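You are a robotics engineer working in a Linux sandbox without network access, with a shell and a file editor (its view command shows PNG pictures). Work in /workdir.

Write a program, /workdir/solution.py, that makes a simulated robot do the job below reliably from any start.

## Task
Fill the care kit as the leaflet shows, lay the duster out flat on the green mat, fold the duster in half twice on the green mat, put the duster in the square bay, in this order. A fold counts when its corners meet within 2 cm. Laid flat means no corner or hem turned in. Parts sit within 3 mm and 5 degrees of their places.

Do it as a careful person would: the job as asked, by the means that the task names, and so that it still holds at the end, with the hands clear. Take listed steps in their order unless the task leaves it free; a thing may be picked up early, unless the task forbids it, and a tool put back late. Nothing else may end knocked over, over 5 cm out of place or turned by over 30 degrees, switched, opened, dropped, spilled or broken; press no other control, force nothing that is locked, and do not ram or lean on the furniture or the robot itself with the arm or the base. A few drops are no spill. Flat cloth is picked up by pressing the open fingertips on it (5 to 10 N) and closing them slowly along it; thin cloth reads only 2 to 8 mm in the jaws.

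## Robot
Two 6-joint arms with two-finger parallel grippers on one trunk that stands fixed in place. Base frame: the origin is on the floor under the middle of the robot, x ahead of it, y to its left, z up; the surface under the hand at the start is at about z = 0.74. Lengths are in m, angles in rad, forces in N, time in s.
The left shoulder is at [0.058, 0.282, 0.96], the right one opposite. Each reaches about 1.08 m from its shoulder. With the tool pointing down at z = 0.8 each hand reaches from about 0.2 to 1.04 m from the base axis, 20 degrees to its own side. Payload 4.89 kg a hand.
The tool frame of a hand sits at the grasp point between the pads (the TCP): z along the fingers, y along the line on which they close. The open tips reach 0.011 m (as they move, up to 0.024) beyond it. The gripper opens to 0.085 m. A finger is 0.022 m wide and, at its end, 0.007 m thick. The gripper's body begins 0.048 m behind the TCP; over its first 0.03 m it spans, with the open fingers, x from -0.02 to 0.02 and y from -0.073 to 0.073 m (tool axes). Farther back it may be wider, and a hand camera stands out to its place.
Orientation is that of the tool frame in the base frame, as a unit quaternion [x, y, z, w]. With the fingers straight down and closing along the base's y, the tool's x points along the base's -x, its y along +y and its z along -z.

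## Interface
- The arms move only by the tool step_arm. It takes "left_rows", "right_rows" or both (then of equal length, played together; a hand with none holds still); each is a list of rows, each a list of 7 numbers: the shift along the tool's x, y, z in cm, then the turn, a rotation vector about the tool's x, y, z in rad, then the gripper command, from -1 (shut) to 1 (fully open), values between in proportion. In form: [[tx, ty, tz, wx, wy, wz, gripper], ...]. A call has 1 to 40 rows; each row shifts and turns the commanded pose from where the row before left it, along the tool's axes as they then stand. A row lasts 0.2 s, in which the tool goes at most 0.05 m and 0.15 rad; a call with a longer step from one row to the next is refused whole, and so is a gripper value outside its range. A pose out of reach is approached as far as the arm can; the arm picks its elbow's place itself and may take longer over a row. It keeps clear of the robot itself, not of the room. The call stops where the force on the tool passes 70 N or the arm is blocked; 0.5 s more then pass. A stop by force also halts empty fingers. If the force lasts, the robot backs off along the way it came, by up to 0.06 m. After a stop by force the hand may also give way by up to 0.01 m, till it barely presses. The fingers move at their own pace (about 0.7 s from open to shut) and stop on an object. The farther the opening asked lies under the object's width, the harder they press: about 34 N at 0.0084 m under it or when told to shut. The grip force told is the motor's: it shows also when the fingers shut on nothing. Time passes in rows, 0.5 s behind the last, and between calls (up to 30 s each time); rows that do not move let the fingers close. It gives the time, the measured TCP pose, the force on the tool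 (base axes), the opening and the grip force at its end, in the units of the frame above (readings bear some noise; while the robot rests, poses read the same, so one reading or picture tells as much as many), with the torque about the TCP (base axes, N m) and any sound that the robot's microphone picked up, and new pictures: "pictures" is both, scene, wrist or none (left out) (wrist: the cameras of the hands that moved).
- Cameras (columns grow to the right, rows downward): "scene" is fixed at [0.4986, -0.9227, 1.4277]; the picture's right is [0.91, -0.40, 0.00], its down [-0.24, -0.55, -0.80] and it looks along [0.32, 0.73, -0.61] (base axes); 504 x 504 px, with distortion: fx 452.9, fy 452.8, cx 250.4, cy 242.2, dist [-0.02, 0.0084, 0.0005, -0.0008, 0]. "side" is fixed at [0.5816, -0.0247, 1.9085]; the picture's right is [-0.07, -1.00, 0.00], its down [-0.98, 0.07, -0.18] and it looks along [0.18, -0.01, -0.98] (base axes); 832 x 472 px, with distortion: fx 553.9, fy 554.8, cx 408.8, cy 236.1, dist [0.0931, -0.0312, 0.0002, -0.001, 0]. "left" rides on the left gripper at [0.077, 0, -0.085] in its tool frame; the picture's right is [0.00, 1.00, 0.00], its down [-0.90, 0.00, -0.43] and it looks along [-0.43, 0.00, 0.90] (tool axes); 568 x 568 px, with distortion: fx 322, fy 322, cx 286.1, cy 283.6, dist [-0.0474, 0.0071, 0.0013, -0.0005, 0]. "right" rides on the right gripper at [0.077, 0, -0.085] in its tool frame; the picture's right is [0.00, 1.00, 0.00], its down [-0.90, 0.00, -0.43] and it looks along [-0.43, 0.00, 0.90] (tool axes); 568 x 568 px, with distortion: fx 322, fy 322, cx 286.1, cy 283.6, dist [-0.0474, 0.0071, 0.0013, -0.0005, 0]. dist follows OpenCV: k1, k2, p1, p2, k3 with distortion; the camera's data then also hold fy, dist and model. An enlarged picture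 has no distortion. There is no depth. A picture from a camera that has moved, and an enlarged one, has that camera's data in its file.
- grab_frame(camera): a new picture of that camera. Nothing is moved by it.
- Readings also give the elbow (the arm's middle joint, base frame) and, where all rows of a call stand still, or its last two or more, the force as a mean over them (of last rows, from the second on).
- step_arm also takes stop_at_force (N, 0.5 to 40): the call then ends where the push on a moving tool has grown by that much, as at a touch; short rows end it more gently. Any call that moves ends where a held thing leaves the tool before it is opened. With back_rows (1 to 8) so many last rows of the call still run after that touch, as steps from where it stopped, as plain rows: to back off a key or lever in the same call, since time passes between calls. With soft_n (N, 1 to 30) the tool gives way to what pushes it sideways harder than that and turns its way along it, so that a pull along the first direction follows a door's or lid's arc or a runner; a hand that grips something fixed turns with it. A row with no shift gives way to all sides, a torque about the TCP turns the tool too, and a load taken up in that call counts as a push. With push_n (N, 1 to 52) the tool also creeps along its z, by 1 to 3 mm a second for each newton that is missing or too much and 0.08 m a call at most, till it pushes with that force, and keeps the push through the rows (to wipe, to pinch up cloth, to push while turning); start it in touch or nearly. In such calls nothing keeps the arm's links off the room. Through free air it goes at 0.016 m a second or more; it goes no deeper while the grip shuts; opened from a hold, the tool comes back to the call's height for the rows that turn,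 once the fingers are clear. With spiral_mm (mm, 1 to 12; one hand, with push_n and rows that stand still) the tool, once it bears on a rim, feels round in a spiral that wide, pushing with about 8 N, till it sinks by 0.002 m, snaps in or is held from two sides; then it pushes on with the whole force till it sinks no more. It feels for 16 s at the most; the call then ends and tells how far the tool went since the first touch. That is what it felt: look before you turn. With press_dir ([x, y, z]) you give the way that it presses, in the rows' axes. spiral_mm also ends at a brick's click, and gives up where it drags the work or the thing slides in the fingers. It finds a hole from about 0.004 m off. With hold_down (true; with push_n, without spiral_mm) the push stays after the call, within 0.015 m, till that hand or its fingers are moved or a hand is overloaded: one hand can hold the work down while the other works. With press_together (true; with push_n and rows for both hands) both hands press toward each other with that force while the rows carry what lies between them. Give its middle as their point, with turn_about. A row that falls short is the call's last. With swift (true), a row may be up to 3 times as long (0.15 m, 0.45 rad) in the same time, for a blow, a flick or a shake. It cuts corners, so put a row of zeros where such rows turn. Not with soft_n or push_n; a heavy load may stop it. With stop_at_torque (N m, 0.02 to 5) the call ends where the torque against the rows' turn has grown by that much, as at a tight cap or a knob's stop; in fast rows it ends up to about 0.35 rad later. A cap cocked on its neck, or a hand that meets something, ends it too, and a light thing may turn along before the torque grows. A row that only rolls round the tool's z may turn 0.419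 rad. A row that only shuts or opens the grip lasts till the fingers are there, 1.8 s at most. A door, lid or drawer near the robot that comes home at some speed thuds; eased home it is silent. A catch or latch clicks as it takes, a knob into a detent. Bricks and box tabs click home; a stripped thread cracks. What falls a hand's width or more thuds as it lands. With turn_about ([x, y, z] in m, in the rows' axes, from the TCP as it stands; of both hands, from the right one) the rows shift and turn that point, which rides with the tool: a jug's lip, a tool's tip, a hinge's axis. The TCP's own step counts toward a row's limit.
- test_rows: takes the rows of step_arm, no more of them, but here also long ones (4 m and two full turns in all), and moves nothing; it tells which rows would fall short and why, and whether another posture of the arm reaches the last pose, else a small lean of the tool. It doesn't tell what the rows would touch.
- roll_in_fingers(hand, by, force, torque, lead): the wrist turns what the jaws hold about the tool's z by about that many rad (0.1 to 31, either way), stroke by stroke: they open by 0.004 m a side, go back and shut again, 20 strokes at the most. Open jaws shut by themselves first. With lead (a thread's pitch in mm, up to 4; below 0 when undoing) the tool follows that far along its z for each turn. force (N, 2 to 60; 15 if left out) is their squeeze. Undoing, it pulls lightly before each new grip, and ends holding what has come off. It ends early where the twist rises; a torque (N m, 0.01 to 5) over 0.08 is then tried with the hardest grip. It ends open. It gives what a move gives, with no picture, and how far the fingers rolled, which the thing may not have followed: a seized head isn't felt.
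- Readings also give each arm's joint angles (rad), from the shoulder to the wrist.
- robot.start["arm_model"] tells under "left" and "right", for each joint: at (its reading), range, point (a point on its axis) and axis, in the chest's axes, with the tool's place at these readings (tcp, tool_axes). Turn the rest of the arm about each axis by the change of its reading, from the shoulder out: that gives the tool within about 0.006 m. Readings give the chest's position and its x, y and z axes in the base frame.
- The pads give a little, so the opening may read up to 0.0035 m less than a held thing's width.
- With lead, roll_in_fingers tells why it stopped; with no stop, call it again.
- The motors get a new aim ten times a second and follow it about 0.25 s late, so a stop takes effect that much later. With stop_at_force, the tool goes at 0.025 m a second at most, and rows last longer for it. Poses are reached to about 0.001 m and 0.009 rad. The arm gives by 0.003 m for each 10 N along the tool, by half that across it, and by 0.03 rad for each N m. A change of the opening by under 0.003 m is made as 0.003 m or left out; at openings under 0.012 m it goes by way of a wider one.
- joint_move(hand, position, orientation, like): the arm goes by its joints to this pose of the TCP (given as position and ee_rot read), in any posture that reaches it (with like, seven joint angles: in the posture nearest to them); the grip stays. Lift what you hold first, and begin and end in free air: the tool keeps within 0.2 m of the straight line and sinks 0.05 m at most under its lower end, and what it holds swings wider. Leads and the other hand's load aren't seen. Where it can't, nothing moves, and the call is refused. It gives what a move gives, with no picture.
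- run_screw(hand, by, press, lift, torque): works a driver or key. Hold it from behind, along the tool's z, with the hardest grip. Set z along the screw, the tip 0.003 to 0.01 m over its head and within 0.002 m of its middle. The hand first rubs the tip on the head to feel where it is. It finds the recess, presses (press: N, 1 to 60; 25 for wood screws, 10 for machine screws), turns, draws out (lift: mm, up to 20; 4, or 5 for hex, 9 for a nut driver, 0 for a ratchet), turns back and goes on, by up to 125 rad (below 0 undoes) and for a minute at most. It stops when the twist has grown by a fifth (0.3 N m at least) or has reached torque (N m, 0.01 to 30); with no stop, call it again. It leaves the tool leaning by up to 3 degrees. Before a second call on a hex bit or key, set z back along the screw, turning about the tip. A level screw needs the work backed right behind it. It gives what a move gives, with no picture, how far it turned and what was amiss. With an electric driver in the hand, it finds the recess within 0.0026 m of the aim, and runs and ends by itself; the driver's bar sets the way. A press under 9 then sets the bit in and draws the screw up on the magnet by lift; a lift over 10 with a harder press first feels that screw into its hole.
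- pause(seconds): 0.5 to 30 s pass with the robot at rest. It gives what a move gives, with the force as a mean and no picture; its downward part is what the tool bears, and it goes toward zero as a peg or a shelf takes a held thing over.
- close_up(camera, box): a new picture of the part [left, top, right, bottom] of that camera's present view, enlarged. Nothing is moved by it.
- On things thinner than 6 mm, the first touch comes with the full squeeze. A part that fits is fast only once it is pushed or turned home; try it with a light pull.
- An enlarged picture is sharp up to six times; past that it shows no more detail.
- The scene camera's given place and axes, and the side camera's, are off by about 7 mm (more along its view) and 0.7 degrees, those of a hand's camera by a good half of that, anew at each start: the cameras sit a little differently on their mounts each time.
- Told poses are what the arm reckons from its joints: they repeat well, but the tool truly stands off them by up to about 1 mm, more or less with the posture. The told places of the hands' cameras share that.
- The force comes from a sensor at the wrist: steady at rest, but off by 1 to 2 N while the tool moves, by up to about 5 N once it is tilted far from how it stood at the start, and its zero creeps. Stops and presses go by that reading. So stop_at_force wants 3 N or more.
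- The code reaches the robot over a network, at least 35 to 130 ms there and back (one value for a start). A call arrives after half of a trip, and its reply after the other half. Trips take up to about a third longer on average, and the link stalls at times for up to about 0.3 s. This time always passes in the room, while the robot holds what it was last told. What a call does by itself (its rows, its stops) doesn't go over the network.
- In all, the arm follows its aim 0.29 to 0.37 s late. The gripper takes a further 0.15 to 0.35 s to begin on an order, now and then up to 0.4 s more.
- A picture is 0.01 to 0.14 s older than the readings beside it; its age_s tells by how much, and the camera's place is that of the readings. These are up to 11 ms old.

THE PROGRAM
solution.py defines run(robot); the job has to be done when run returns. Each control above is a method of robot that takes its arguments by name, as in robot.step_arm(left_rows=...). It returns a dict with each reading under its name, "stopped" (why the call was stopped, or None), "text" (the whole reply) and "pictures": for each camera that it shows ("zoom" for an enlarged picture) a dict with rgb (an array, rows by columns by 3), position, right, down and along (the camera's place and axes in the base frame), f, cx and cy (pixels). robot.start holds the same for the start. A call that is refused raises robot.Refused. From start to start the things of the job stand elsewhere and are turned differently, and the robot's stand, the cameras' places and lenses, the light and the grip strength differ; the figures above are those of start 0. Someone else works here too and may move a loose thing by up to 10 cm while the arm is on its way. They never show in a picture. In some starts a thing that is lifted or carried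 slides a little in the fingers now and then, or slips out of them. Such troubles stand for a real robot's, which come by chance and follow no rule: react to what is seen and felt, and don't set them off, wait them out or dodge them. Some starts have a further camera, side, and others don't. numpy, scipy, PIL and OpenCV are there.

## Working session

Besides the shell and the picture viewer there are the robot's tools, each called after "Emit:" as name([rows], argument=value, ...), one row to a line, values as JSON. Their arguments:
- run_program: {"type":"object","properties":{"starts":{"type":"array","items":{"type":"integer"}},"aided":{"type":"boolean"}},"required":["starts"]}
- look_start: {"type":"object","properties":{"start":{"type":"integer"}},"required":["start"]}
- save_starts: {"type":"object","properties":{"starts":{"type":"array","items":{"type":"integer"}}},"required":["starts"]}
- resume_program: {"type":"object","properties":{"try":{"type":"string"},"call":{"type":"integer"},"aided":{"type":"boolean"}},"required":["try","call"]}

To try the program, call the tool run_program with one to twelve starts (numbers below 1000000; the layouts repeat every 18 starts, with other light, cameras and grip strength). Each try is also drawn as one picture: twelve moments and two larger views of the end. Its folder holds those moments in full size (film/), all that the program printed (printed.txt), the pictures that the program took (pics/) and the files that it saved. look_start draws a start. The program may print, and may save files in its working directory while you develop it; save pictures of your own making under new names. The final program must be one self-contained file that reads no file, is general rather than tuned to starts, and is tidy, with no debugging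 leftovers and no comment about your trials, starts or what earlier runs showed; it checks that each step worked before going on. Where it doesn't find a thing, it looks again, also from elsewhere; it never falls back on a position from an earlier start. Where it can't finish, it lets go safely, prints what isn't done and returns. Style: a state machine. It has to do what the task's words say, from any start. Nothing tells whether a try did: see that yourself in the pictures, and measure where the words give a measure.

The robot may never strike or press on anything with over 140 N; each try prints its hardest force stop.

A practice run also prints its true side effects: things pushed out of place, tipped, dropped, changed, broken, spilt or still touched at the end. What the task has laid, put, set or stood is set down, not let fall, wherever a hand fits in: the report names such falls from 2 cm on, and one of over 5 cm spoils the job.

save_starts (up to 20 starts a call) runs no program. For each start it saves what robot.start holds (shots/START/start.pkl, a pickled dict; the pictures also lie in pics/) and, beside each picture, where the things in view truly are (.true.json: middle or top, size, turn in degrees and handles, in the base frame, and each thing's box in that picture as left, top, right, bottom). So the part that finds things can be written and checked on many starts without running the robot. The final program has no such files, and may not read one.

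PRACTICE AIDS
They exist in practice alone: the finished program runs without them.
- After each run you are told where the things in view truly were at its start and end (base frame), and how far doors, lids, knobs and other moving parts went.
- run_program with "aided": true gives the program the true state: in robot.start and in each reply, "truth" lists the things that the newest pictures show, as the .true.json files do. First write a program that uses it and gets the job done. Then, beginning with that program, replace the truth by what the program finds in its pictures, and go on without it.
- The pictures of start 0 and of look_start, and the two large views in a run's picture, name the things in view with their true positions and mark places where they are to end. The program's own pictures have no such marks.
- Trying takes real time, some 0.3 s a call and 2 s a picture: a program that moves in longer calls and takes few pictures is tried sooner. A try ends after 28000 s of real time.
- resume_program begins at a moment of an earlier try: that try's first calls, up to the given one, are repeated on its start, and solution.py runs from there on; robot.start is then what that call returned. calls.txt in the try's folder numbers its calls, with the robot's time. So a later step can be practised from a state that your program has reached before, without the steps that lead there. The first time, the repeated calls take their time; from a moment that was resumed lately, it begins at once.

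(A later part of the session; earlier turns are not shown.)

```bash
cd /workdir; cat src/r_spread.py src/m_arms.py
```

```text
# ---------------------------------------------------------------- spreading the duster

HANG = 0.315
DRAWING_OUT = ((0.27, HANG - 0.02), (0.26, HANG - 0.05), (0.035, 0.055), (0.0, 0.025), (0.0, 0.012))
CLEAN_CUT = 0.0085

# What was last done to the duster, and where the fingers left it.
Lay = namedtuple("Lay", "kind held")


class Spreading:
    """The states that lay the duster out flat on the mat."""

    def __init__(self, duster):
        self.duster, self.station = duster, duster.station
        self.then = None
        self.chance = np.random.default_rng(0)
        self.forget()

    def forget(self):
        self.last = Lay(None, [])
        self.pair = None
        self.rounds = self.misses = self.idle = 0
        self.best_area = 0.0
        self.smoothed, self.cures, self.stretches = False, 0, 0
        self.flat = False

    @property
    def home(self):
        """Where the middle of the flat duster is to be: on the mat, and in reach of both hands."""
        return self.station.on_mat(-0.025, np.clip(-0.25 * self.station.mat[1], -0.02, 0.02))

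    # ---- states

    def survey(self):
        """Looks at the duster and decides what it needs."""
        self.rounds += 1
        if self.rounds > V.get('rounds', 45):
            raise Trouble("the duster cannot be laid flat")
        shape = self.duster.find()
        if not self.smoothed and self.trailing_hem(shape):
            return self.smooth
        if shape.open:
            aslant, shape = shape, self.duster.look_at_corners()
            turned = self.turned_corners(shape)
            if self.is_flat(shape, aslant) and (self.cures or not turned) and self.stretches < 2:
                return self.stretch
            cures = (self.brush_corners, self.untuck, self.brush_corners)[:3 if self.is_square(shape, 0.02) else 1]
            if turned and self.cures < len(cures):
                self.cures += 1
                return cures[self.cures - 1]
        self.idle = 0 if shape.open or shape.area > self.best_area + 0.04 else self.idle + (self.misses != 1)
        self.best_area = max(self.best_area, shape.area)
        cost, self.pair = self.best_pair(shape)
        if self.last.kind == "corner" and cost > 2.5:
            cost, self.pair = min((cost, self.pair), self.diagonal(shape), key=lambda option: option[0])
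        return self.lay_by_hem if cost < (7.0 if self.last.kind else 2.5) and self.idle < 3 else self.lay_by_corner

    def smooth(self):
        """Slides the duster back by the hem that trailed, which draws out what the fingers left of a ridge."""
        left, right = self.trailing_hem(self.duster.shape)
        middle, along = (left.xy + right.xy) / 2, unit(left.xy - right.xy)
        way = np.sign(middle[0] - self.duster.shape.middle[0])
        start = middle + 0.013 * way * across(along)
        end = np.array([way * max(way * self.home[0] + 0.135, way * start[0] + 0.035), self.home[1]])
        self.duster.slide_by_both({h: [start + SIDE[h] * 0.115 * along, end + (0, SIDE[h] * 0.115)] for h in HANDS})
        self.smoothed = True
        return self.survey

    def brush_corners(self):
        for corner in self.turned_corners(self.duster.shape):
            self.duster.brush(corner)
        return self.survey

    def untuck(self):
        """Slides a corner out over the edge of the bench and back: the edge peels open what is folded under."""
        duster, station = self.duster, self.station
        shape = duster.shape
        ahead, left = max(self.turned_corners(shape), key=lambda corner: corner.cut).xy - shape.middle
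        if ahead > 0:
            self.turn_round(np.sign(left))
            shape = duster.find()
        if shape.open:
            pose = np.append(station.on_mat(station.edge + 0.078, self.home[1] - station.mat[1]), station.mat[2])
            duster.slide_by_both({h: [placed((-0.062, SIDE[h] * 0.11), at) for at in (shape.pose, pose)] for h in HANDS})
            duster.slide_by_both({h: [placed((x, SIDE[h] * 0.11), pose) for x in (0.125, 0.235)] for h in HANDS})
        self.last = Lay("slide", [])
        return self.survey

    def turn_round(self, way):
        """Turns the flat duster by a quarter turn, to the left or to the right."""
        pose, shares = self.duster.shape.pose, np.linspace(0.0, 1.0, 7)
        turn = way * np.pi / 2 - pose[2]
        poses = [np.append(pose[:2] + share * (self.home - pose[:2]) + (0.0, 0.04 * np.sin(np.pi * share)), pose[2] + share * turn)
                 for share in shares]
        self.duster.slide_by_both({h: [placed(SIDE[h] * np.array([way * 0.11, 0.11]), at) for at in poses] for h in HANDS}, turn)
        self.last, self.stretches = Lay("slide", []), 0

    def stretch(self):
        """Pulls the last wrinkles out of both side hems, so that the halves will be equal."""
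        duster = self.duster
        ahead, corners = heading(duster.shape.pose[2]), duster.shape.box_corners()
        for pair in (corners[:2], corners[2:]):
            duster.slide_by_both({hand: [corner.xy + 0.026 * corner.inward - way * np.sign(corner.inward @ ahead) * ahead
                                         for way in (0.0, 0.012)] for hand, corner in zip(HANDS, pair)})
        self.flat = duster.find().open and self.is_square(duster.look_at_corners(), 0.014, 0.14)
        self.stretches += 1
        return self.then if self.flat else self.survey

    def lay_by_corner(self):
        """Hangs the duster from one tip and draws it out sideways: its far end is then a true corner."""
        duster = self.duster
        hand, tip = min(((h, t) for h in HANDS for t in duster.shape.tips), key=lambda pick: self.tip_cost(*pick))
        pinch = self.hem_pinch(tip, heading(-SIDE[hand])) if tip.flat else self.nip(tip)
        side, x = SIDE[hand], self.home[0] - 0.01
        start = max(self.home[1] - 0.11, -0.13) if hand == "left" else self.home[1] + 0.25
        done = duster.pinch({hand: pinch}, over=0.04) and duster.carry({hand: [(pinch.xy, 0.1)]})
        if done:
            self.station.rest(HANDS[hand == "left"])
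            duster.yaw[hand] = -side * 0.5
            done = duster.carry({hand: [((x, start + side * 0.25), 0.3), ((x, start + side * 0.17), 0.44)]})
        if done:
            duster.shake(hand)
            duster.expected = np.array([x, start + side * 0.19])
            done = duster.carry({hand: [((x, start), 0.40), ((x, start + side * 0.03), 0.33), ((x, start + side * 0.38), 0.02)]})
            self.best_area = 0.0
        return self.finish("corner", [hand], done)

    def lay_by_hem(self):
        """Hangs the duster from two tips and draws it out over the mat, with the same face up."""
        duster, shape, (left, right) = self.duster, self.duster.shape, self.pair
        along = unit(left.xy - right.xy)
        clean = self.is_hem(shape, left, right)
        pinches = {hand: self.pinch_at(tip, -SIDE[hand] * along) for hand, tip in zip(HANDS, self.pair)}
        half = norm(pinches["left"].xy - pinches["right"].xy) / 2 - (0.001 if clean else 0.008)
        ahead = np.sign(across(along) @ (shape.middle - left.xy))

        def both(*points):
            y = self.home[1] if clean else max(self.home[1] + 0.01, self.station.mat[1] - 0.125 + half)
            return {h: [((self.home[0] + ahead * x, y + SIDE[h] * half), height) for x, height in points] for h in HANDS}

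        done = duster.pinch(pinches) and duster.carry({h: [(p.xy, 0.08)] for h, p in pinches.items()})
        if done:
            for hand, pinch in pinches.items():
                yaw = duster.yaw[hand] - wrap(bearing(along) - np.pi / 2)
                yaw -= wrap(yaw, np.pi / 2) * bool(pinch.stay)
                duster.yaw[hand] = np.clip(yaw, -2.7, 2.7)
            duster.expected = self.home
            done = duster.carry(both((0.0, 0.25), (-0.08, HANG)))
        if done:
            half = half if clean else duster.pull_taut()
            end = 0.145 if clean or ahead > 0 else 0.12
            done = duster.carry(both(*((end - back, height) for back, height in DRAWING_OUT)))
        return self.finish("hem", HANDS, done)

    def finish(self, kind, hands, done):
        if done:
            self.last = Lay(kind, [self.duster.tips(hand)[:2] for hand in hands])
            self.smoothed, self.cures, self.stretches = False, 0, 0
        self.misses = 0 if done else self.misses + 1
        self.duster.let_go(hands)
        return self.survey

    # ---- judging

    def trailing_hem(self, shape):
        """The left and right corner of the hem that trailed in the last lay, if the duster lies nearly open."""
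        if len(self.last.held) == 2 and shape.area > 0.78:
            for left, right, _ in self.pairs(shape):
                if (left.xy[1] - right.xy[1] > 0.26 and self.is_hem(shape, left, right)
                        and not self.was_held(left) and not self.was_held(right)):
                    return left, right
        return None

    def turned_corners(self, shape):
        return [tip for tip in shape.tips if tip.cut > CLEAN_CUT] if shape.open else []

    def was_held(self, tip):
        return any(norm(xy - tip.xy) < 0.08 for xy in self.last.held)

    def is_square(self, shape, flaw, half=0.143):
        return shape.open and shape.half.min() > half and shape.flaw < flaw and shape.lies_within(self.station.mat, MAT_SIDE / 2)

    def is_flat(self, shape, aslant):
        """A corner that looks short from above but whole from aslant is not turned in: it curls up a little."""
        return self.is_square(shape, 0.016) and all(tip.cut < 0.014 and aslant.gap_to(tip.xy) < 0.006 for tip in self.turned_corners(shape))

    @staticmethod
    def is_hem(shape, left, right):
        """Whether two tips are flat corners with a whole, straight hem between them."""
        return (left.flat and right.flat and abs(norm(left.xy - right.xy) - 0.295) < 0.015
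                and shape.gap_to(np.linspace(left.xy, right.xy, 11)[1:-1]).max() < 0.015)

    # ---- planning

    def awkwardness(self, hand, tip):
        """What speaks against this hand taking this tip: the reach, and the tray beside the mat."""
        xy = tip.xy + 0.025 * tip.inward
        return max(stretch_of(hand, xy) - 0.92, 0) / 0.01 + max(self.station.mat[1] - 0.17 - xy[1], 0) / 0.005

    def luck(self):
        """A little chance, so that what has failed is not repeated for ever."""
        return self.chance.random() * min(self.misses + self.idle, 3)

    def tip_cost(self, hand, tip):
        """Far ends of the duster are likely to be corners; the one that trailed last is a clean one."""
        far = norm(tip.xy - self.last.held[0]) if self.last.kind == "corner" else self.duster.shape.span_from(tip.xy)
        return (0.05 * max(tip.angle - 1.6, 0) - far + 0.03 * self.awkwardness(hand, tip)
                + 0.08 * (hand == "right") + 0.02 * self.luck())

    def pairs(self, shape):
        """The pairs of tips, left one first, that the hands can take together, and how awkward that is."""
        for left in shape.tips:
            for right in shape.tips:
                hem = left.xy - right.xy
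                if norm(hem) > 0.21 and hem[1] > -0.2 * norm(hem):
                    room = room_between([tip.xy + 0.03 * tip.inward for tip in (left, right)])
                    if room > 0.12:
                        yield left, right, (self.awkwardness("left", left) + self.awkwardness("right", right)
                                            + 0.8 * abs(unit(hem)[0]) + 0.5 * self.luck())

    def best_pair(self, shape):
        """The two tips that are most like the ends of one hem, and how unlike they are."""
        options = [(np.inf, None)]
        for left, right, cost in self.pairs(shape):
            hem = left.xy - right.xy
            sides = (shape.outline - left.xy) @ across(unit(hem))
            cost += max((norm(hem) - 0.302) / 0.008, (0.29 - norm(hem)) / 0.025, 0) + min(sides.max(), -sides.min()) / 0.04
            for tip, way in ((left, -unit(hem)), (right, unit(hem))):
                if tip.flat:
                    cost += min(abs(np.arccos(tip.inward @ way) - np.pi / 4) / 0.4, 1.0) + 20 * max(tip.cut - CLEAN_CUT, 0)
                elif shape.span_from(tip.xy) > 0.32 and shape.span_from(tip.xy) > shape.length - 0.012:
                    cost += 0.6
                else:
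                    cost += 1.0 + min(abs(tip.angle - np.pi / 2) / 0.5, 1.5)
            if self.was_held(left) and self.was_held(right):
                cost += 3.0
            options.append((cost, (left, right)))
        return min(options, key=lambda option: option[0])

    def diagonal(self, shape):
        """The two ends of the drawn-out duster. Laid from these it is a triangle, whose point is a third corner."""
        options = [(2.5 + cost + (shape.length - norm(left.xy - right.xy)) / 0.02 + max(0.32 - shape.length, 0) / 0.01,
                    (left, right)) for left, right, cost in self.pairs(shape)]
        return min(options + [(np.inf, None)], key=lambda option: option[0])

    def pinch_at(self, tip, toward):
        """How one end of a hem is taken. A way that has missed, or has taken two layers, is not tried twice."""
        shape = self.duster.shape
        way = 0 if shape.open else (self.misses + self.idle) % 3
        if abs(tip.angle - np.pi / 2) > 0.4:
            return self.nip(tip)
        if way == 2:
            return Pinch(shape.nearest(tip.xy) + 0.01 * tip.inward, tip.inward, 0.032)
        return self.hem_pinch(tip, -toward if way else toward)

    def nip(self, tip):
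        """A small pinch that takes a tip and little else."""
        more = 0.005 * (self.misses % 3)
        return Pinch(tip.xy + (0.014 + more) * tip.inward, tip.inward, 0.04 + more)

    def hem_pinch(self, tip, toward):
        """A pinch across that edge of a square tip which runs most nearly toward.

        On the open duster it spares the very corner, which would keep a bend.
        """
        shape, gap = self.duster.shape, 0.036 + 0.005 * (self.misses % 3)
        side = np.sign(across(tip.inward) @ toward) or 1.0
        edge = heading(bearing(tip.inward) + side * tip.angle / 2)
        foot = shape.nearest(tip.xy + (0.034 if shape.open else 0.014) * edge)
        inward = -side * across(edge)
        return Pinch(foot + (gap / 2 + 0.006) * inward, inward, gap, 0.95)


# ---------------------------------------------------------------- moving the hands

OPEN, SHUT = 0.085, 0.0
TRAVEL, CARRY, CREEP = 0.22, 0.09, 0.02
CLEAR = 0.135
MOST_ROLL = 2.95
ARM_FOOT = {hand: np.array([0.06, 0.42 * SIDE[hand]]) for hand in HANDS}

# A waypoint. What is None stays as it is; gap is the opening asked from its first row on.
Aim = namedtuple("Aim", "place turn gap speed rows", defaults=(None, None, None, TRAVEL, 1))


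def tool(yaw=0.0):
    """Fingers down and turned by yaw."""
    return Rot.from_euler("z", yaw) * Rot.from_quat([0, 1, 0, 0])


def leaning(toward):
    """The turn that makes upright fingers point toward this plane vector, by its length in rad."""
    return Rot.from_rotvec([toward[1], -toward[0], 0])


def tip_reach(gap):
    """How far the fingertips stand beyond the TCP at this opening."""
    return np.interp(gap, (0.03, 0.045, 0.06, OPEN), (0.0245, 0.023, 0.0195, 0.0105))


def yaw_of(turn):
    return bearing(-turn.apply((1, 0, 0)))


def stretch_of(hand, xy):
    return norm(np.asarray(xy)[..., :2] - ARM_FOOT[hand])


def arm_bearing(hand, xy):
    """The way in which the arm points when its hand is upright over xy."""
    return bearing(np.asarray(xy)[:2] - ARM_FOOT[hand]) + SIDE[hand] * np.arcsin(0.133 / stretch_of(hand, xy))


def roll_of(hand, xy, yaw):
    """How far the wrist is rolled for this yaw over xy."""
    return wrap(yaw - arm_bearing(hand, xy))


def unwound(hand, xy, yaw):
    """The same yaw, within the one full turn through which the wrist can roll."""
    return arm_bearing(hand, xy) + roll_of(hand, xy, yaw)


def room_between(places):
    """How far the two arms stay apart, seen from above, with the hands upright at these places."""
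    lines = []
    for hand, xy in zip(HANDS, places):
        way = heading(arm_bearing(hand, xy))
        wrist = xy - 0.1 * way
        forearm = wrist + SIDE[hand] * 0.133 * across(way)
        lines.append(np.vstack([np.linspace(xy, wrist, 4), np.linspace(wrist, forearm, 5),
                                np.linspace(forearm, forearm - 0.4 * way, 12)]))
    return norm(lines[0][:, None] - lines[1]).min()


class Arms:
    """Plays waypoints given in the base frame, and keeps the latest readings."""

    def __init__(self, robot):
        self.robot = robot
        self.reading = robot.start
        self.gap = dict.fromkeys(HANDS, OPEN)

    def place(self, hand):
        return np.array(self.reading[hand + "_position"], float)

    def turn(self, hand):
        return Rot.from_quat(self.reading[hand + "_ee_rot"])

    def width(self, hand):
        return self.reading[hand + "_gripper_width"]

    def force(self, hand):
        return np.array(self.reading[hand + "_wrist_force"], float)

    def reached(self, hand, aim):
        return norm(self.place(hand) - aim.place) < 0.02

    def rows(self, paths):
        """The rows of step_arm for each hand's list of aims; the lists are played together."""
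        at = {hand: (self.place(hand), self.turn(hand)) for hand in paths}
        rows = {hand: [] for hand in paths}
        for aims in zip(*paths.values()):
            legs, count = {}, 1
            for hand, aim in zip(paths, aims):
                place, turn = at[hand]
                at[hand] = (place if aim.place is None else np.asarray(aim.place, float),
                            turn if aim.turn is None else aim.turn)
                self.gap[hand] = self.gap[hand] if aim.gap is None else aim.gap
                shift, twist = at[hand][0] - place, (turn.inv() * at[hand][1]).as_rotvec()
                legs[hand] = turn, shift, twist
                count = max(count, aim.rows, int(np.ceil(max(norm(shift) / aim.speed * 5, norm(twist) / 0.14))))
            for hand, (turn, shift, twist) in legs.items():
                grip = np.clip(2 * self.gap[hand] / OPEN - 1, -1, 1)
                for row in range(count):
                    step = (turn * Rot.from_rotvec(twist * row / count)).inv().apply(shift * 100 / count)
                    rows[hand].append([float(v) for v in (*step, *(twist / count), grip)])
        return rows

    def together(self, paths, **options):
        """Moves the hands, as far as they reach. Tells whether nothing stopped them."""
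        rows = self.rows(paths)
        for first in range(0, max(map(len, rows.values())), 40):
            part = {hand + "_rows": rows[hand][first:first + 40] for hand in rows}
            self.reading = self.robot.step_arm(**part, **options)
            if self.reading["stopped"]:
                return False
            if "out of reach" in self.reading["text"]:
                break
        return True

    def move(self, hand, *aims, **options):
        return self.together({hand: aims}, **options)

    def approach(self, hand, place, turn=None, gap=None):
        """Aims that lead a hand to a place over the top of all that stands on the bench."""
        here, level = self.place(hand), BENCH_Z + CLEAR
        first, last = (np.append(end[:2], max(end[2], level)) for end in (here, place))
        turn = self.turn(hand) if turn is None else turn
        halfway = tool((unwound(hand, here, yaw_of(self.turn(hand))) + unwound(hand, place, yaw_of(turn))) / 2)
        return [Aim(first), Aim((first + last) / 2, halfway, gap), Aim(last, turn), Aim(place)]

    def travel(self, aims):
        """Brings the hands from above to these aims. An arm that is caught at full stretch draws in and tries again."""
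        for again in (False, True):
            if again:
                self.together({h: [Aim(self.place(h) + np.append(0.05 * unit(ARM_FOOT[h] - self.place(h)[:2]), 0.02))]
                               for h in aims})
            if not self.together({h: self.approach(h, *aim[:3]) + [Aim()] for h, aim in aims.items()}):
                break
            if all(self.reached(h, aim) for h, aim in aims.items()):
                return True
        return False

    def settle(self, hand, place, turn, tolerance):
        """Corrects the hand's pose until the readings agree with it."""
        for _ in range(5):
            if norm((self.place(hand) - place)[:2]) < tolerance and (self.turn(hand).inv() * turn).magnitude() < 0.006:
                break
            if not self.move(hand, Aim(place, turn), Aim()):
                break
```

```bash
cd /workdir; cat dev/t6.py dev/lat.py dev/f2.py dev/offs.py dev/ops.py dev/build.py; ls runs/067*; grep -n "SHAPE\|check_" runs/067*/log.txt
```

```text
exec(open('/workdir/dev/lib.py').read())
for run in sys.argv[2:]:
  for d in sorted(glob.glob('/workdir/runs/%s_*'%run),key=lambda d:int(d.split('start')[1])):
    L=open(d+'/log.txt').read().split('\n'); name=d.split('/')[-1]; out=[]
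    for i,l in enumerate(L):
        if re.match(sys.argv[1],l):
            ns=[]
            for k in range(i-1,0,-1):
                m=re.search(r'#(\d+) pic',L[k])
                if m: ns.append(int(m.group(1)))
                if re.match(r'\w+\(\)',L[k]) : break
            vs=[load(name,n) for n in ns[::-1]]; s=Shape(vs,Plan((0.8,0),0.32,0.75,0.002))
            out.append('%s n%d %.0f'%(l[6:9],len(vs),s.ridges()*1e6))
    print(name,out)
import re,sys,glob,ast
import numpy as np
for run in sys.argv[1:]:
 for d in sorted(glob.glob('/workdir/runs/%s_*'%run),key=lambda d:int(d.split('start')[1])):
    L=open(d+'/log.txt').read().split('\n'); strip=last=tip=None
    for l in L:
        if l.startswith('SHAPE'):
            K=np.array(ast.literal_eval(l.split('corners')[1].strip())); box=re.search(r'box (\[.*?\]) \[([\d.]+), ([\d.]+)\] flaw (\d+)',l)
            if len(K): last=(K,ast.literal_eval(box.group(1)),float(box.group(2)),float(box.group(3)))
        if l.startswith('turn_strip'): strip=last
        if 'follow<' in l and 'fold_again' in l: tip=np.array(ast.literal_eval(re.search(r' r(\[.*?\])',l).group(1)))
        if strip and l.startswith('check_packet') and tip is not None:
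            K0=strip[0]; far=np.argsort(-K0[:,0])[:2]; near=np.argsort(K0[:,0])[:2]; K=last[0]; s=np.sign(K0[:,1].mean()-strip[1][1])
            print(d.split('/')[-1],'side',s,'yaw0 %.3f'%strip[1][2],'w',strip[3],'far',np.round(1000*s*(K[far,1]-tip[1])),'near',np.round(1000*s*(K[near,1]-tip[1])),' x far',np.round(1000*(K[far,0]-tip[0])),'near',np.round(1000*(K[near,0]-tip[0])))
def jaw(st,hand,xy,height,yaw,lean,skew,gap=SHUT,**o):
    turn=Rot.from_euler('z',yaw)*leaning((lean,0))*leaning((0,-SIDE[hand]*skew))*tool(SIDE[hand]*np.pi/2)
    return Aim(lifted(xy,height)-turn.apply(tip_reach(gap)*UP),turn,gap,**o)
def report(fo,tag):
    du=fo.duster; st=fo.station; du.find(); K=corners()
    log('RESULT',tag,K.tolist()); D=norm(K[:,None]-K)
    print('RESULT',tag,'3D %.0f xy %.0f'%(1000*D.max(),1000*norm(K[:,None,:2]-K[:,:2]).max()),np.round(1000*(K-np.append(K[np.argmin(K[:,2]),:2],0.741))).tolist(),np.round(2000*du.shape.half))
    zoom(st,HANDS[int(du.shape.middle[1]<0)],du.shape.middle,0.12,tag)
def single(fo,P,tag):
    du=fo.duster; st=fo.station; ahead=heading(st.mat[2]); fo.strip=2*du.shape.half
    start,span=st.edge-0.069,fo.strip[0]-2*BITE
    fo.feed_into_jaws(0.0)
    def aim(x,h,lean,**o): return du.aim('right',st.on_mat(start+x,fo.lane),h,lean*ahead,**o)
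    for k,part in enumerate(P['arc'](span)):
        du.follow({'right':[aim(*p,speed=0.06) for p in part]})
        scene(st,du.tips('right')[:2],'%s.%d'%(tag,k),h=0.05,half=0.16)
    du.slip_off(['right']); du.expected=st.on_mat(start+span-0.035,fo.lane)
    report(fo,tag)
def double(fo,P,tag):
    du=fo.duster; st=fo.station; arms=du.arms; sh=du.shape; yaw=st.mat[2]; skew=P['skew']; over=P.get('over',0.034)
    lane=np.clip(-st.mat[1],-0.075,0.08); st.rest('right'); du.yaw['left']=sh.pose[2]-np.pi/2
    du.slide({'left':np.linspace(placed((0.09-sh.half[0],0),sh.pose),st.on_mat(st.edge-over+0.09,lane),3)},gap=0.08,turn=yaw-sh.pose[2])
    L=2*sh.half[0]; du.expected=st.on_mat(-0.1,lane); sh=du.find(); scene(st,st.on_mat(st.edge,lane),tag+' over',h=0.0,half=0.16)
    end=np.append(placed((sh.half[0]-L,0),sh.pose),sh.pose[2]); mouth=placed(st.on_mat(st.edge,lane)-end[:2],(0,0,-end[2]))[0]-0.003-0.011*np.sin(skew)
    log('END',end,'bite',mouth); w=sh.half[1]-P.get('inset',0.028)
    def both(x,h,lean,**o): return {hd:jaw(st,hd,placed((x,SIDE[hd]*w),end),h,end[2],lean,skew,**o) for hd in HANDS}
    def go(*pts,**o):
        A=[both(*p,**o) for p in pts]; return {hd:[a[hd] for a in A] for hd in HANDS}
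    st.rest(*HANDS)
    if not arms.travel(both(mouth-0.045,0.0,1.5,gap=0.045)): print('travel failed'); scene(st,end[:2],'fail',half=0.4); return
    arms.together(go((mouth,0.0,1.5),gap=0.045,speed=CREEP),stop_at_force=4)
    arms.together({hd:[both(mouth,0.002,1.5,gap=g,rows=2)[hd] for g in (0.026,0.012)]+[Aim(gap=SHUT,rows=3)] for hd in HANDS})
    scene(st,end[:2],tag+' held',h=0.02,half=0.25)
    start,span=mouth-0.06,L-2*mouth
    for k,part in enumerate(P['arc'](span)):
        du.follow(go(*[(start+x,h,l) for x,h,l in part],speed=0.06))
        scene(st,du.tips('right')[:2],'%s.%d'%(tag,k),h=0.05,half=0.2)
    du.loosen(HANDS)
    arms.together({hd:[Aim(arms.place(hd)-0.035*arms.turn(hd).apply(UP),speed=0.04),Aim(lifted(du.tips(hd)-0.035*arms.turn(hd).apply(UP)+(0,SIDE[hd]*0.1,0),0.14),tool(SIDE[hd]*np.pi/2))] for hd in HANDS})
    du.expected=placed((start+span-0.035,0),end)
    report(fo,tag)
def watch(st,xy):
    turn=leaning((0,-0.6))*tool(-np.pi/2); st.arms.travel({'left':Aim(lifted(np.add(xy,(-0.02,0.2)),0.06),turn,OPEN)})
def peek(st,p,tag,half=0.11):
    v=View(st.robot.grab_frame(camera='left')['pictures']['left'],mount=st.mount['left']); u=v.pixels(p); r=half*v.focal[0]/norm(p-v.place)
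    box=[int(np.clip(a,0,567)) for a in (u[0]-r,u[1]-r,u[0]+r,u[1]+r)]
    im=v.rgb[box[1]:box[3],box[0]:box[2]][::-1].astype(np.uint8); im=cv2.resize(im,(380,380),interpolation=cv2.INTER_CUBIC)
    cv2.putText(im,tag,(4,26),0,0.9,(255,255,255),2); cv2.imwrite('z%02d.png'%NZ[0],im[:,:,::-1]); NZ[0]+=1
    K=corners(); t=np.array(st.arms.place('right'))+st.arms.turn('right').apply(0.0245*UP); near=K[np.argsort(norm(K-t))[:2]] if len(K) else K
    log('PEEK',tag,np.round(1000*(K-t)).tolist())
def single(fo,P,tag):
    du=fo.duster; st=fo.station; ahead=heading(st.mat[2]); fo.strip=2*du.shape.half; aside=P.get('aside',0.0)*fo.open_side
    start,span=st.edge-0.069,fo.strip[0]-2*BITE
    fo.feed_into_jaws(aside)
    if P.get('watch',1): watch(st,st.on_mat(-0.16,fo.lane)); peek(st,du.tips('right')+(0,0.05,0),tag+' held')
    def aim(x,h,lean,**o): return du.aim('right',st.on_mat(start+x,fo.lane+aside),h,lean*ahead,**o)
    for k,part in enumerate(P['arc'](span)):
        du.follow({'right':[aim(*p,speed=P.get('speed',0.06)) for p in part]})
        if P.get('watch',1): peek(st,du.tips('right')+(0,0.05,-0.02),'%s.%d'%(tag,k))
    du.slip_off(['right']); du.expected=st.on_mat(start+span-0.035,fo.lane)
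    report(fo,tag)
import re,sys,glob,ast
import numpy as np
for d in sorted(glob.glob('/workdir/runs/%s_*'%sys.argv[1]),key=lambda d:int(d.split('start')[1])):
    L=open(d+'/log.txt').read().split('\n'); strip=None; last=None; rows=[]
    for l in L:
        if l.startswith('SHAPE'):
            K=np.array(ast.literal_eval(l.split('corners')[1].strip())); box=re.search(r'box (\[.*?\]) \[([\d.]+), ([\d.]+)\] flaw (\d+)',l)
            if len(K): last=(K,ast.literal_eval(box.group(1)),box.group(2),box.group(3),box.group(4),l.split()[1])
        if l.startswith('turn_strip'): strip=last
        if strip and re.match(r'check_packet|check_bay',l) and last is not strip:
            K0=strip[0]; far=np.argsort(-K0[:,0])[:2]; near=np.argsort(K0[:,0])[:2]
            K=last[0]; a=last[1][2]+(np.pi/2 if 'bay' in l else 0); R=np.array([[np.cos(a),np.sin(a)],[-np.sin(a),np.cos(a)]])
            P=np.column_stack([(K[:,:2]-K[far,:2].mean(0))@R.T,K[:,2]-.741])*1000
            print(d.split('start')[1],last[5],l[6:9],'strip',strip[2],strip[3],'box',last[2],last[3],'flaw',last[4],'far',*[P[i].round().astype(int).tolist() for i in far],'near',*[P[i].round().astype(int).tolist() for i in near],'shift',(P[near,:2].mean(0)).round(), l.split('->')[1])
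import re,sys,glob,ast
import numpy as np
for d in sorted(glob.glob('/workdir/runs/%s_*'%sys.argv[1]),key=lambda d:int(d.split('start')[1])):
    if sys.argv[2:] and d.split('start')[1] not in sys.argv[2:]: continue
    L=open(d+'/log.txt').read().split('\n'); out=[]; S={}
    for l in L:
        if l.startswith('SHAPE'):
            n=int(l.split()[1]); a=float(re.search(r'area ([\d.]+)',l).group(1)); K=np.array(ast.literal_eval(l.split('corners')[1].strip()))
            box=re.search(r'\] \[([\d.]+), ([\d.]+)\] flaw',l); cuts=re.search(r'cuts (\[.*?\])',l).group(1)
            t='%d:%.2f'%(n,a)
            if len(K):
                z=''.join(' %d'%round(1000*(k[2]-.741)) for k in K)
                D=np.linalg.norm(K[:,None]-K,axis=2)*1000; D2=np.linalg.norm(K[:,None,:2]-K[:,:2],axis=2)*1000
                if a>0.84: t+=' %sx%s c%s z%s'%(box.group(1)[:-2],box.group(2)[:-2],cuts.replace(' ',''),z)
                elif D.max()<90: t+=' %sx%s F2 3D%d xy%d z%s'%(box.group(1)[:-2],box.group(2)[:-2],D.max(),D2.max(),z)
                elif min(max(D[0,1],D[2,3]),max(D[0,3],D[1,2]))<60 and a>0.44: t+=' %sx%s F1 3D%d xy%d z%s'%(box.group(1)[:-2],box.group(2)[:-2],min(max(D[0,1],D[2,3]),max(D[0,3],D[1,2])),min(max(D2[0,1],D2[2,3]),max(D2[0,3],D2[1,2])),z)
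            if n in S: out[S[n]]='['+t+']'
            else: S[n]=len(out); out.append('['+t+']')
        m=re.match(r'finish\((\w+),.*,(\w+)\)',l)
        if m: out.append(m.group(1)+('' if m.group(2)=='True' else '-FAIL'))
        m=re.match(r'(smooth|brush_corners|untuck|turn_round|rub_corners|stretch|start_over|fold_once|fold_again|turn_strip|pack|\w+_x)\(',l)
        if m and m.group(1) not in('fold_once',): out.append(m.group(1)[:6])
    print(d.split('_')[-1],' '.join(out)); print()
import glob,re,sys
s=''.join(open(f).read() for f in sorted(glob.glob('/workdir/src/[a-y]_*.py')))
s=re.sub(r"\n *play \+= V\.get\('slack', 0\.0\)","",s)
s=re.sub(r"V\.get\('\w+', ([^()]+)\)",r"\1",s)
assert 'V.get' not in s
open(sys.argv[1] if sys.argv[1:] else '/workdir/solution.py','w').write(s); compile(s,'solution.py','exec'); print(len(s.split('\n')),'lines; longest',max(map(len,s.split('\n'))))
calls.txt
film
film.png
log.txt
pics
printed.txt
s00.png
s01.png
s02.png
s03.png
s04.png
s05.png
solution.py
z00.png
z01.png
4:SHAPE 0  area 0.499 open 0.5 top 0.749 box [0.6917, -0.0915, 0.0019] [148.0, 297.0] flaw 3 cuts [5, 4, 4, 5] D [296, 297, 5, 4, 298, 295] corners [[0.623, 0.056, 0.741], [0.622, -0.24, 0.741], [0.625, -0.242, 0.743], [0.624, 0.055, 0.746]]
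13:SHAPE 1  area 0.498 open 0.52 top 0.748 box [0.7639, -0.0793, -0.0029] [298.0, 147.0] flaw 2 cuts [5, 5, 5, 4] D [293, 295, 5, 5, 296, 292] corners [[0.618, -0.149, 0.741], [0.911, -0.152, 0.741], [0.914, -0.149, 0.743], [0.619, -0.149, 0.746]]
28:fold_again() -> check_packet
31:SHAPE 2  area 0.256 open 0.26 top 0.76 box [0.7147, -0.0823, -0.0227] [150.0, 149.0] flaw 1 cuts [2, 3, 6, 2] D [19, 9, 8, 5, 16, 11] corners [[0.782, -0.144, 0.753], [0.788, -0.157, 0.741], [0.79, -0.155, 0.745], [0.784, -0.149, 0.747]]
37:SHAPE 3  area 0.254 open 0.26 top 0.76 box [0.7151, -0.0823, -0.0237] [149.0, 149.0] flaw 1 cuts [4, 4, 5, 3] D [19, 9, 8, 5, 16, 11] corners [[0.782, -0.144, 0.753], [0.788, -0.157, 0.741], [0.79, -0.155, 0.745], [0.784, -0.149, 0.747]]
47:SHAPE 3 c area 0.250 open 0.26 top 0.76 box [0.7153, -0.0826, -0.0302] [149.0, 148.0] flaw 1 cuts [4, 4, 2, 1] D [19, 9, 8, 5, 16, 11] corners [[0.782, -0.144, 0.753], [0.788, -0.157, 0.741], [0.79, -0.155, 0.745], [0.784, -0.149, 0.747]]
48:check_packet() -> start_over
65:pack() -> check_bay
68:SHAPE 4  area 0.257 open 0.26 top 0.765 box [0.7314, -0.4247, 0.1023] [150.0, 150.0] flaw 3 cuts [2, 3, 4, 5] D [16, 5, 9, 4, 13, 8] corners [[0.789, -0.35, 0.758], [0.799, -0.346, 0.746], [0.797, -0.344, 0.749], [0.793, -0.345, 0.751]]
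74:SHAPE 5  area 0.258 open 0.26 top 0.765 box [0.7318, -0.4249, 0.1017] [150.0, 150.0] flaw 3 cuts [2, 4, 3, 6] D [16, 5, 9, 4, 13, 8] corners [[0.789, -0.35, 0.758], [0.799, -0.346, 0.746], [0.797, -0.344, 0.749], [0.793, -0.345, 0.751]]
83:SHAPE 5 c area 0.248 open 0.26 top 0.765 box [0.7306, -0.4248, 0.0877] [148.0, 148.0] flaw 2 cuts [2, 2, 2, 5] D [16, 5, 9, 4, 13, 8] corners [[0.789, -0.35, 0.758], [0.799, -0.346, 0.746], [0.797, -0.344, 0.749], [0.793, -0.345, 0.751]]
84:check_bay() -> None
```

```bash
cd /workdir; cp runs/060_start106/cal.pkl runs/067_start106/ 2>/dev/null; ls -d runs/067*; cat dev/lib.py; python3 dev/t6.py 'check_(strip|packet|bay)' 067; cat src/p_kit.py
```

```text
runs/067_start106
import glob,os,pickle,json,time,sys
for _f in sorted(glob.glob('/workdir/src/[a-y]_*.py')): exec(compile(open(_f).read(),_f,'exec'))
np.set_printoptions(precision=4,suppress=True,linewidth=200)
def tile(ims,cols,out='/workdir/dev/m.png',H=None):
    ims=[np.clip(i,0,255).astype(np.uint8) for i in ims]
    if H: ims=[cv2.resize(i,(int(i.shape[1]*H/i.shape[0]),H),interpolation=cv2.INTER_AREA) for i in ims]
    h=max(i.shape[0] for i in ims); ims=[np.pad(i,((0,h-i.shape[0]),(0,0),(0,0))) for i in ims]
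    rows=[np.hstack(ims[i:i+cols]) for i in range(0,len(ims),cols)]
    W=max(r.shape[1] for r in rows)
    cv2.imwrite(out,np.vstack([np.pad(r,((0,0),(0,W-r.shape[1]),(0,0))) for r in rows])[:,:,::-1])
import re,ast
def picfile(run,n):
    L=[int(m) for m in re.findall(r'#(\d+) pic',open('/workdir/runs/%s/log.txt'%run).read())]
    F=[f for f in sorted(glob.glob('/workdir/runs/%s/pics/*.png'%run),key=lambda f:int(os.path.basename(f).split('_')[0])) if not os.path.basename(f).startswith('000') and 'zoom' not in f]
    return F[L.index(n)]
def load(run,n):
    f=picfile(run,n); p=json.load(open(f[:-3]+'json')); p['rgb']=cv2.imread(f)[:,:,::-1]; h=f.split('_')[-1][:-4]
    txt=open('/workdir/runs/%s/log.txt'%run).read()
    cal='/workdir/runs/%s/cal.pkl'%run
    if os.path.exists(cal):
        C=pickle.load(open(cal,'rb')); return View(p,mount=C['mount'][h],bench=C['bench'][h])
    M=[ast.literal_eval(m) for m in re.findall(r'fit_mat.*-> (.*)',txt)]
    rgb=cv2.imread(picfile(run,3 if h=='left' else 10))[:,:,::-1].astype(np.float32)
    return View(p,mount=np.array(M[h=='right'][1]),bench=np.median(tones(rgb[is_wood(rgb)]),0))
067_start106 ['pac n7 167', 'bay n7 5']


# ---------------------------------------------------------------- filling the kit

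Sighting = namedtuple("Sighting", "pose floor lying")
PLAY = 0.022
SKIM = 0.015


class Kit:
    """The states that put the four parts into their pockets, in the order of the leaflet."""

    def __init__(self, station, then):
        self.station, self.arms, self.then = station, station.arms, then
        self.waiting = list(PARTS)
        self.seen = {}
        self.heap = np.zeros((0, 2))
        self.tray = None
        self.foot = 0.0
        self.tries = Counter()

    @property
    def part(self):
        return self.waiting[0]

    @property
    def body(self):
        """The measures of the part in work, as it now stands or lies."""
        return self.part.toppled() if self.seen[self.part].lying else self.part

    # ---- states

    def find_part(self):
        """Finds the next part and decides what it needs."""
        if not self.waiting:
            return self.check_kit
        self.tries[self.part] += 1
        if self.tries[self.part] > 16:
            raise Trouble("the %s cannot be brought into its pocket" % self.part.name)
        if self.tray is None:
            self.measure_tray()
        for hand, view in self.search():
            for xy in self.candidates(self.part, view):
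                sighting = self.inspect(self.part, xy, view)
                if sighting is not None:
                    self.seen[self.part] = sighting
                    if not self.is_staged(sighting):
                        return self.stage_part
                    return self.stand_part_up if sighting.lying else self.insert_part
        raise Trouble("the %s is not to be seen" % self.part.name)

    def stage_part(self):
        """Brings the part to a free spot on the mat, where the right hand can take it squarely."""
        pose, floor, _ = self.seen[self.part]
        hand = self.hand_for(pose)
        yaw, width = self.freest_grasp(pose, floor)
        if self.grasp(hand, pose, floor, yaw, width, look=not floor):
            self.bring_to_stage(hand, min(floor, TRAY_FLOOR))
        return self.find_part

    def insert_part(self):
        """Centres the part between the right hand's fingers, carries it over and seats it."""
        part, pose = self.part, self.seen[self.part].pose
        self.measure_tray(part)
        pocket = placed(part.pocket, self.tray)
        final = self.tray[2] + np.pi / 2 * part.round
        yaw = final if part.round else wrap(pose[2], np.pi)
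        if not self.grasp("right", pose, 0.0, yaw - np.copysign(np.pi / 2, yaw), part.length):
            return self.find_part
        self.let_go("right", part.length, part.height - part.tips + 0.008)
        if not self.grasp("right", self.arms.place("right"), 0.0, yaw, part.width, look=False):
            return self.find_part
        rest = self.arms.place("right")[2]
        if not self.carry("right", 0.0, pocket, tool(final)):
            return self.find_part
        if self.seat(pocket, tool(final), rest + TRAY_FLOOR):
            self.let_go("right", part.width - 0.014, part.height - part.tips + 0.012)
            return self.check_part
        self.bring_to_stage("right", TRAY_FLOOR)
        return self.find_part

    def check_part(self):
        """Presses lightly on the part: it is home if its top is at the right height, over its pocket."""
        top = BENCH_Z + TRAY_FLOOR + self.part.height + tip_reach(SHUT)
        self.arms.move("right", Aim(gap=SHUT))
        self.arms.move("right", Aim([*self.arms.place("right")[:2], top - 0.004], speed=CREEP / 2), stop_at_force=5)
        low_enough = self.arms.place("right")[2] < top + 0.0025
        if self.is_seated(self.part, self.view_pockets()) and low_enough:
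            self.seen.pop(self.waiting.pop(0))
        else:
            self.seen[self.part] = Sighting(np.append(placed(self.part.pocket, self.tray), 0.0), TRAY_FLOOR, False)
        return self.find_part

    def check_kit(self):
        view = self.view_pockets()
        self.heap = np.zeros((0, 2))
        self.waiting = [part for part in PARTS if not self.is_seated(part, view)]
        return self.find_part if self.waiting else self.then

    def stand_part_up(self):
        """Takes the lying part with the right hand aslant, and tips it upright on a free spot of the mat."""
        part, arms, pose = self.part, self.arms, self.seen[self.part].pose
        hold, spot = placed((0.032 - part.height / 2, 0.0), pose), self.free_spot()
        first = arm_bearing("right", hold) + np.clip(roll_of("right", hold, pose[2] + np.pi), -MOST_ROLL, MOST_ROLL)
        last = 2.8

        def aim(xy, height, yaw, lean=0.45, speed=CARRY):
            turn = leaning(lean * heading(yaw)) * tool(yaw)
            return Aim(lifted(xy, height) - turn.apply((tip_reach(part.width) - 0.004) * UP), turn, speed=speed)

        above = aim(hold, 0.06, first)
        self.station.rest("left")
        if (arms.move("right", *arms.approach("right", above.place, above.turn, part.width + PLAY)) and arms.reached("right", above)
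                and arms.move("right", aim(hold, part.width / 2, first, speed=CREEP), stop_at_force=4)):
            arms.move("right", Aim(gap=part.width - 0.01))
            way = zip(np.linspace(hold, spot, 6), np.linspace(first, last, 6), np.linspace(0.025, 0.04, 6))
            if abs(arms.width("right") - part.width) < 0.004 and arms.move(
                    "right", *(aim(xy, height, yaw) for xy, yaw, height in way),
                    *(aim(spot, 0.055, last, lean) for lean in np.linspace(0.45, 0.45 - np.pi / 2, 5))):
                arms.move("right", aim(spot, 0.02, last, 0.45 - np.pi / 2, CREEP / 2), stop_at_force=3)
                arms.move("right", Aim(gap=part.width + PLAY), Aim(),
                          Aim(arms.place("right") - 0.05 * arms.turn("right").apply(UP), speed=CARRY))
        self.lost("right", part.width)
        return self.find_part

    # ---- looking

    def search(self):
        """Pictures in which the part may be: first where it was last, then all over the bench."""
        last = self.seen.get(self.part)
        if last is not None and self.tries[self.part] > 1:
            hand = self.hand_for(last.pose)
            yield hand, self.station.look(hand, last.pose[:2] - (0.03, 0.0), 0.22)
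        for hand, ahead, left, height, yaw in (
                ("left", -0.09, 0.33, 0.30, 0.0), ("right", -0.06, -0.15, 0.30, 0.0),
                ("left", -0.02, 0.45, 0.26, 1.2), ("left", -0.02, 0.2, 0.26, -1.2),
                ("right", -0.04, -0.45, 0.28, 0.0), ("right", 0.03, -0.1, 0.28, 1.2)):
            view = self.station.look(hand, self.station.on_mat(ahead, left), height, yaw)
            self.note_obstacles(view)
            yield hand, view

    def bench_plan(self):
        return Plan(self.station.on_mat(0.02, 0.0), 0.25, 0.75, 0.004)

    def candidates(self, part, view):
        """Places where the view may show the part, best first."""
        fits = [max((fit_part(part, [view], xy, lying=lying) for lying in part.postures),
                    key=lambda fit: fit[2]) for xy in spot_part(part, view, self.bench_plan())]
        return [pose for pose, area, share in sorted(fits, key=lambda fit: -fit[2]) if share > 0.43 and area > 100]

    def note_obstacles(self, view):
        for part in self.waiting[1:]:
            for pose in self.candidates(part, view)[:1]:
                self.seen[part] = Sighting(pose, 0.0, False)
        plan = Plan(self.station.on_mat(0.05, 0.25), 0.27, 0.5, 0.01)
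        points = lifted(plan.xy, 0.02)
        yellow = view.at(view.pixels(points), is_yellow(view).astype(np.float32)) * view.sees(points) > 0.5
        self.heap = np.vstack([self.heap[~view.sees(lifted(self.heap, 0.02))],
                               plan.xy[morph(yellow, cv2.MORPH_OPEN, 1)]])

    def inspect(self, part, pose, wide_view):
        """Looks at a place from close by. Gives how the part stands or lies there, or None."""
        hand = self.hand_for(pose)
        views = [self.station.look(hand, pose[:2] + (0.03, 0.0), CLEAR), wide_view]
        floors = (0.0,)
        if self.over_tray(pose[:2], 0.02):
            views.append(self.station.look(hand, pose[:2] + (0.0, 0.03), CLEAR, np.pi / 2))
            floors = (0.0, TRAY_FLOOR, INSERT_HEIGHT, TRAY_HEIGHT + 0.004)[int(self.over_tray(pose[:2], 0.0)):]
        fits = [(*fit_part(part, views, pose[:2], floor, lying), floor, lying) for floor in floors for lying in part.postures]
        pose, _, share, floor, lying = max(fits, key=lambda fit: fit[2])
        if lying and part.grooved and not grooves_ahead(part, views[0], pose, floor):
            pose[2] += np.pi
        return Sighting(pose, floor, lying) if share > 0.48 else None

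    def measure_tray(self, part=None):
        """Finds the tray; exactly so round the part's pocket."""
        station = self.station
        for attempt in range(4):
            if self.tray is None or attempt:
                view = station.look("right", station.on_mat(-0.02 - 0.04 * (attempt // 2), -0.31), 0.25)
                rough = spot_tray(view, station.mat)
                self.tray = None if rough is None else fit_tray(view, rough, self.waiting)
            if self.tray is not None and part is not None:
                view = station.look("right", placed(part.pocket, self.tray), CLEAR, np.pi / 2 * (attempt % 2))
                self.tray = fit_tray(view, self.tray, self.waiting)
            if self.tray is not None:
                return
        raise Trouble("the tray is not to be seen")

    def view_pockets(self):
        for _ in range(2):
            view = self.station.look("right", placed((0.105, -0.015), self.tray), CLEAR + 0.01, self.tray[2])
            pose = fit_tray(view, self.tray, self.waiting[1:])
            if pose is not None:
                self.tray = pose
                break
            self.tray = None
            self.measure_tray()
        return view

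    def is_seated(self, part, view):
        pocket = placed(part.pocket, self.tray)
        pose, _, share = fit_part(part, [view], pocket, TRAY_FLOOR)
        return share > 0.5 and norm(pose[:2] - pocket) < 0.006

    # ---- planning

    def hand_for(self, pose):
        left = pose[1] - self.station.mat[1]
        return "right" if left < -0.1 or left < 0.1 and stretch_of("right", pose) < 0.87 else "left"

    def over_tray(self, xy, margin):
        local = placed(np.asarray(xy) - self.tray[:2], (0, 0, -self.tray[2]))
        return (np.abs(local) < TRAY_HALF + margin).all(-1)

    def obstacles(self):
        """All but the part in work, as upright cylinders: rows of x, y, radius, height."""
        rows = [(*xy, 0.008, 0.04) for xy in self.heap]
        rim = placed(box_outline(*TRAY_HALF, 16)[0], self.tray)
        step = placed(np.linspace((INSERT_EDGE, -0.1), (INSERT_EDGE, 0.1), 16), self.tray)
        rows += [(*xy, 0.002, TRAY_HEIGHT) for xy in rim] + [(*xy, 0.0, INSERT_HEIGHT) for xy in step]
        for part in PARTS:
            if part not in self.waiting:
                pose, floor = np.append(placed(part.pocket, self.tray), self.tray[2]), TRAY_FLOOR
            elif part is not self.part and part in self.seen:
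                pose, floor, _ = self.seen[part]
            else:
                continue
            for along in np.linspace(-0.5, 0.5, 4) * (part.length - part.width):
                rows.append((*placed((along, 0.0), pose), part.width / 2, floor + part.height))
        return np.array(rows)

    def room_at(self, xy):
        things = self.obstacles()
        return np.min(norm(things[:, :2] - xy[:2]) - things[:, 2])

    def free_spot(self):
        mat = self.station.mat
        spots = [placed((ahead, left - 0.3 * mat[1]), mat) for ahead in (-0.09, -0.04) for left in (-0.03, 0.02, -0.08)]
        return max(spots, key=lambda xy: min(self.room_at(xy), 0.11))

    def is_staged(self, sighting):
        pose, floor, lying = sighting
        return (floor == 0 and self.hand_for(pose) == "right" and self.room_at(pose) > 0.08
                and (not lying or norm(pose[:2] - self.free_spot()) < 0.07))

    def hand_room(self, xy, yaw, gap, tips, things):
        """For each obstacle, how far it stays from a hand with its tips so high at the places xy."""
        rise = things[:, 3] - tips
        span = np.interp(rise, (0.0, 0.03, 0.045, 0.06), (gap / 2 + 0.009, gap / 2 + 0.012, gap / 2 + 0.03, 0.072))
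        half = np.column_stack([np.interp(rise, (0.03, 0.06), (0.012, 0.02)), span])
        local = placed(things[:, :2] - np.asarray(xy)[..., None, :2], (0, 0, -yaw))
        return np.where(rise > -0.003, norm(np.maximum(np.abs(local) - half, 0)) - things[:, 2], 1.0)

    def freest_grasp(self, pose, floor):
        """The hand's yaw that leaves most room to the neighbours, and the width held at that yaw.

        Where it can, it holds across the way to go: should the part slip out, no finger then runs into it.
        """
        part, things, going = self.body, self.obstacles(), bearing(self.free_spot() - pose[:2])
        if part.round:
            choices = [(yaw, part.width, 0.004 * abs(wrap(yaw - going, np.pi))) for yaw in np.radians(np.arange(-105, 106, 15))]
        else:
            choices = [(wrap(pose[2], np.pi), part.width, 0.0), (wrap(pose[2] + np.pi / 2, np.pi), part.length, 0.02)]
        return max(choices, key=lambda c: min(
            0.025, self.hand_room(pose, c[0], min(c[1] + PLAY, OPEN), floor + part.tips, things).min()) - c[2])[:2]

    def way(self, start, goal, yaws):
        """A short, low way for the held part: its places, and how high its foot must be at each."""
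        part, things = self.body, self.obstacles()
        best = None
        for bend in np.vstack([[(start + goal) / 2], Plan((start + goal) / 2, 0.2, 0.2, 0.04).xy.reshape(-1, 2)]):
            if not -0.17 < bend[0] - self.station.mat[0] < 0.12:
                continue
            way = np.vstack([np.linspace(start, bend, 13)[:-1], np.linspace(bend, goal, 13)])
            room = norm(things[:, :2] - way[:, None]) - things[:, 2] - part.length / 2
            for yaw in yaws:
                room = np.minimum(room, self.hand_room(way, yaw, part.width, part.tips + SKIM, things))
            tight = room < np.minimum(0.015, np.minimum(room[0], room[-1]) - 0.003).clip(0.003)
            heights = ndimage.maximum_filter1d(np.max(tight * things[:, 3], 1), 3) + SKIM
            cost = np.sum(norm(np.diff(way, axis=0)) * (1 + 60 * heights[1:]))
            if best is None or cost < best[0]:
                best = cost, way, heights
        return best[1:]

    # ---- handling

    def grasp(self, hand, pose, floor, yaw, width, look=True):
        """Takes hold of the part from above. Tells whether the fingers hold it."""
        part, arms, gap = self.body, self.arms, min(width + PLAY, OPEN)
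        place = lifted(pose, floor + part.tips + tip_reach(width))
        above = place + (part.height - part.tips + 0.008) * UP
        self.station.make_room(hand, place)
        far = bool(norm(arms.place(hand) - above) > 0.02)
        if not arms.move(hand, *arms.approach(hand, above, tool(yaw), gap) * far, Aim(above, tool(yaw), gap)):
            return False
        if look:
            now, _, share = fit_part(self.part, [self.station.snap(hand)], pose[:2], floor, self.seen[self.part].lying)
            if share < 0.43 or norm(now[:2] - pose[:2]) > 0.005:
                return False
        free = arms.move(hand, Aim(place, speed=CREEP), stop_at_force=4)
        if free or floor and arms.place(hand)[2] < above[2] - 0.013:
            arms.move(hand, Aim(arms.place(hand) + 0.001 * (not free) * UP, gap=width - 0.01))
            if abs(arms.width(hand) - width) < 0.004:
                return True
        self.let_go(hand, width)
        return False

    def let_go(self, hand, width, rise=None):
        here = self.arms.place(hand)
        rise = BENCH_Z + CLEAR - here[2] if rise is None else rise
        self.arms.move(hand, Aim(gap=min(width + PLAY, OPEN)), Aim(), Aim(here + max(rise, 0) * UP, speed=CARRY))

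    def carry(self, hand, floor, goal, turn=None):
        """Carries the held part, whose foot is floor high now, until it hangs low over goal."""
        arms = self.arms
        start, width = arms.place(hand), arms.width(hand)
        self.station.make_room(hand, goal)
        turns = [arms.turn(hand)] + [turn] * (turn is not None)
        way, heights = self.way(start[:2], goal, [yaw_of(t) for t in turns])
        heights[0] = max(heights[0], floor + SKIM * (floor <= TRAY_FLOOR))
        heights = np.maximum(heights, self.over_tray(way, self.body.length / 2) * (TRAY_HEIGHT + SKIM + 0.002))
        places = np.column_stack([way, start[2] - floor + heights])
        keep = [0] + [i for i in range(1, len(way) - 1) if norm(places[i - 1] + places[i + 1] - 2 * places[i]) > 1e-6]
        aims = [Aim(place, turn if i else None, speed=CARRY) for i, place in enumerate(places[keep + [-1]])]
        if arms.move(hand, *aims) and abs(arms.width(hand) - width) < 0.003:
            self.foot = heights[-1]
            return True
        self.lost(hand, width)
        return False

    def lost(self, hand, width):
        """The part has left the fingers: they open and rise, and it will be sought below them."""
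        here = self.arms.place(hand)[:2]
        self.seen[self.part] = Sighting(np.append(here, 0.0), 0.0, False)
        self.let_go(hand, width)
        if self.over_tray(here, 0.03):
            self.tray = None

    def bring_to_stage(self, hand, floor):
        """Sets the held part down on a free spot of the mat that both hands reach."""
        arms = self.arms
        width = arms.width(hand)
        if self.carry(hand, floor, self.free_spot()):
            arms.move(hand, Aim(arms.place(hand) - (self.foot + 0.03) * UP, speed=CREEP), stop_at_force=3)
            self.lost(hand, width)

    def seat(self, pocket, turn, level):
        """Lowers the held part into its pocket; level is the TCP's height with the part home."""
        arms, width = self.arms, self.arms.width("right")

        def sunk():
            return arms.place("right")[2] < level + 0.007 and abs(arms.width("right") - width) < 0.003

        mouth = np.append(pocket, level + INSERT_HEIGHT - TRAY_FLOOR + 0.004)
        arms.move("right", Aim(mouth, turn, speed=CREEP), stop_at_force=3)
        arms.settle("right", np.append(pocket, arms.place("right")[2]), turn, 0.0004)
        arms.move("right", Aim(arms.place("right") - 0.02 * UP, speed=CREEP / 2), stop_at_force=4)
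        if not sunk():
            arms.move("right", Aim(rows=8), push_n=8)
        if not sunk():
            arms.move("right", Aim(rows=3), push_n=8, spiral_mm=4)
        return sunk()
```

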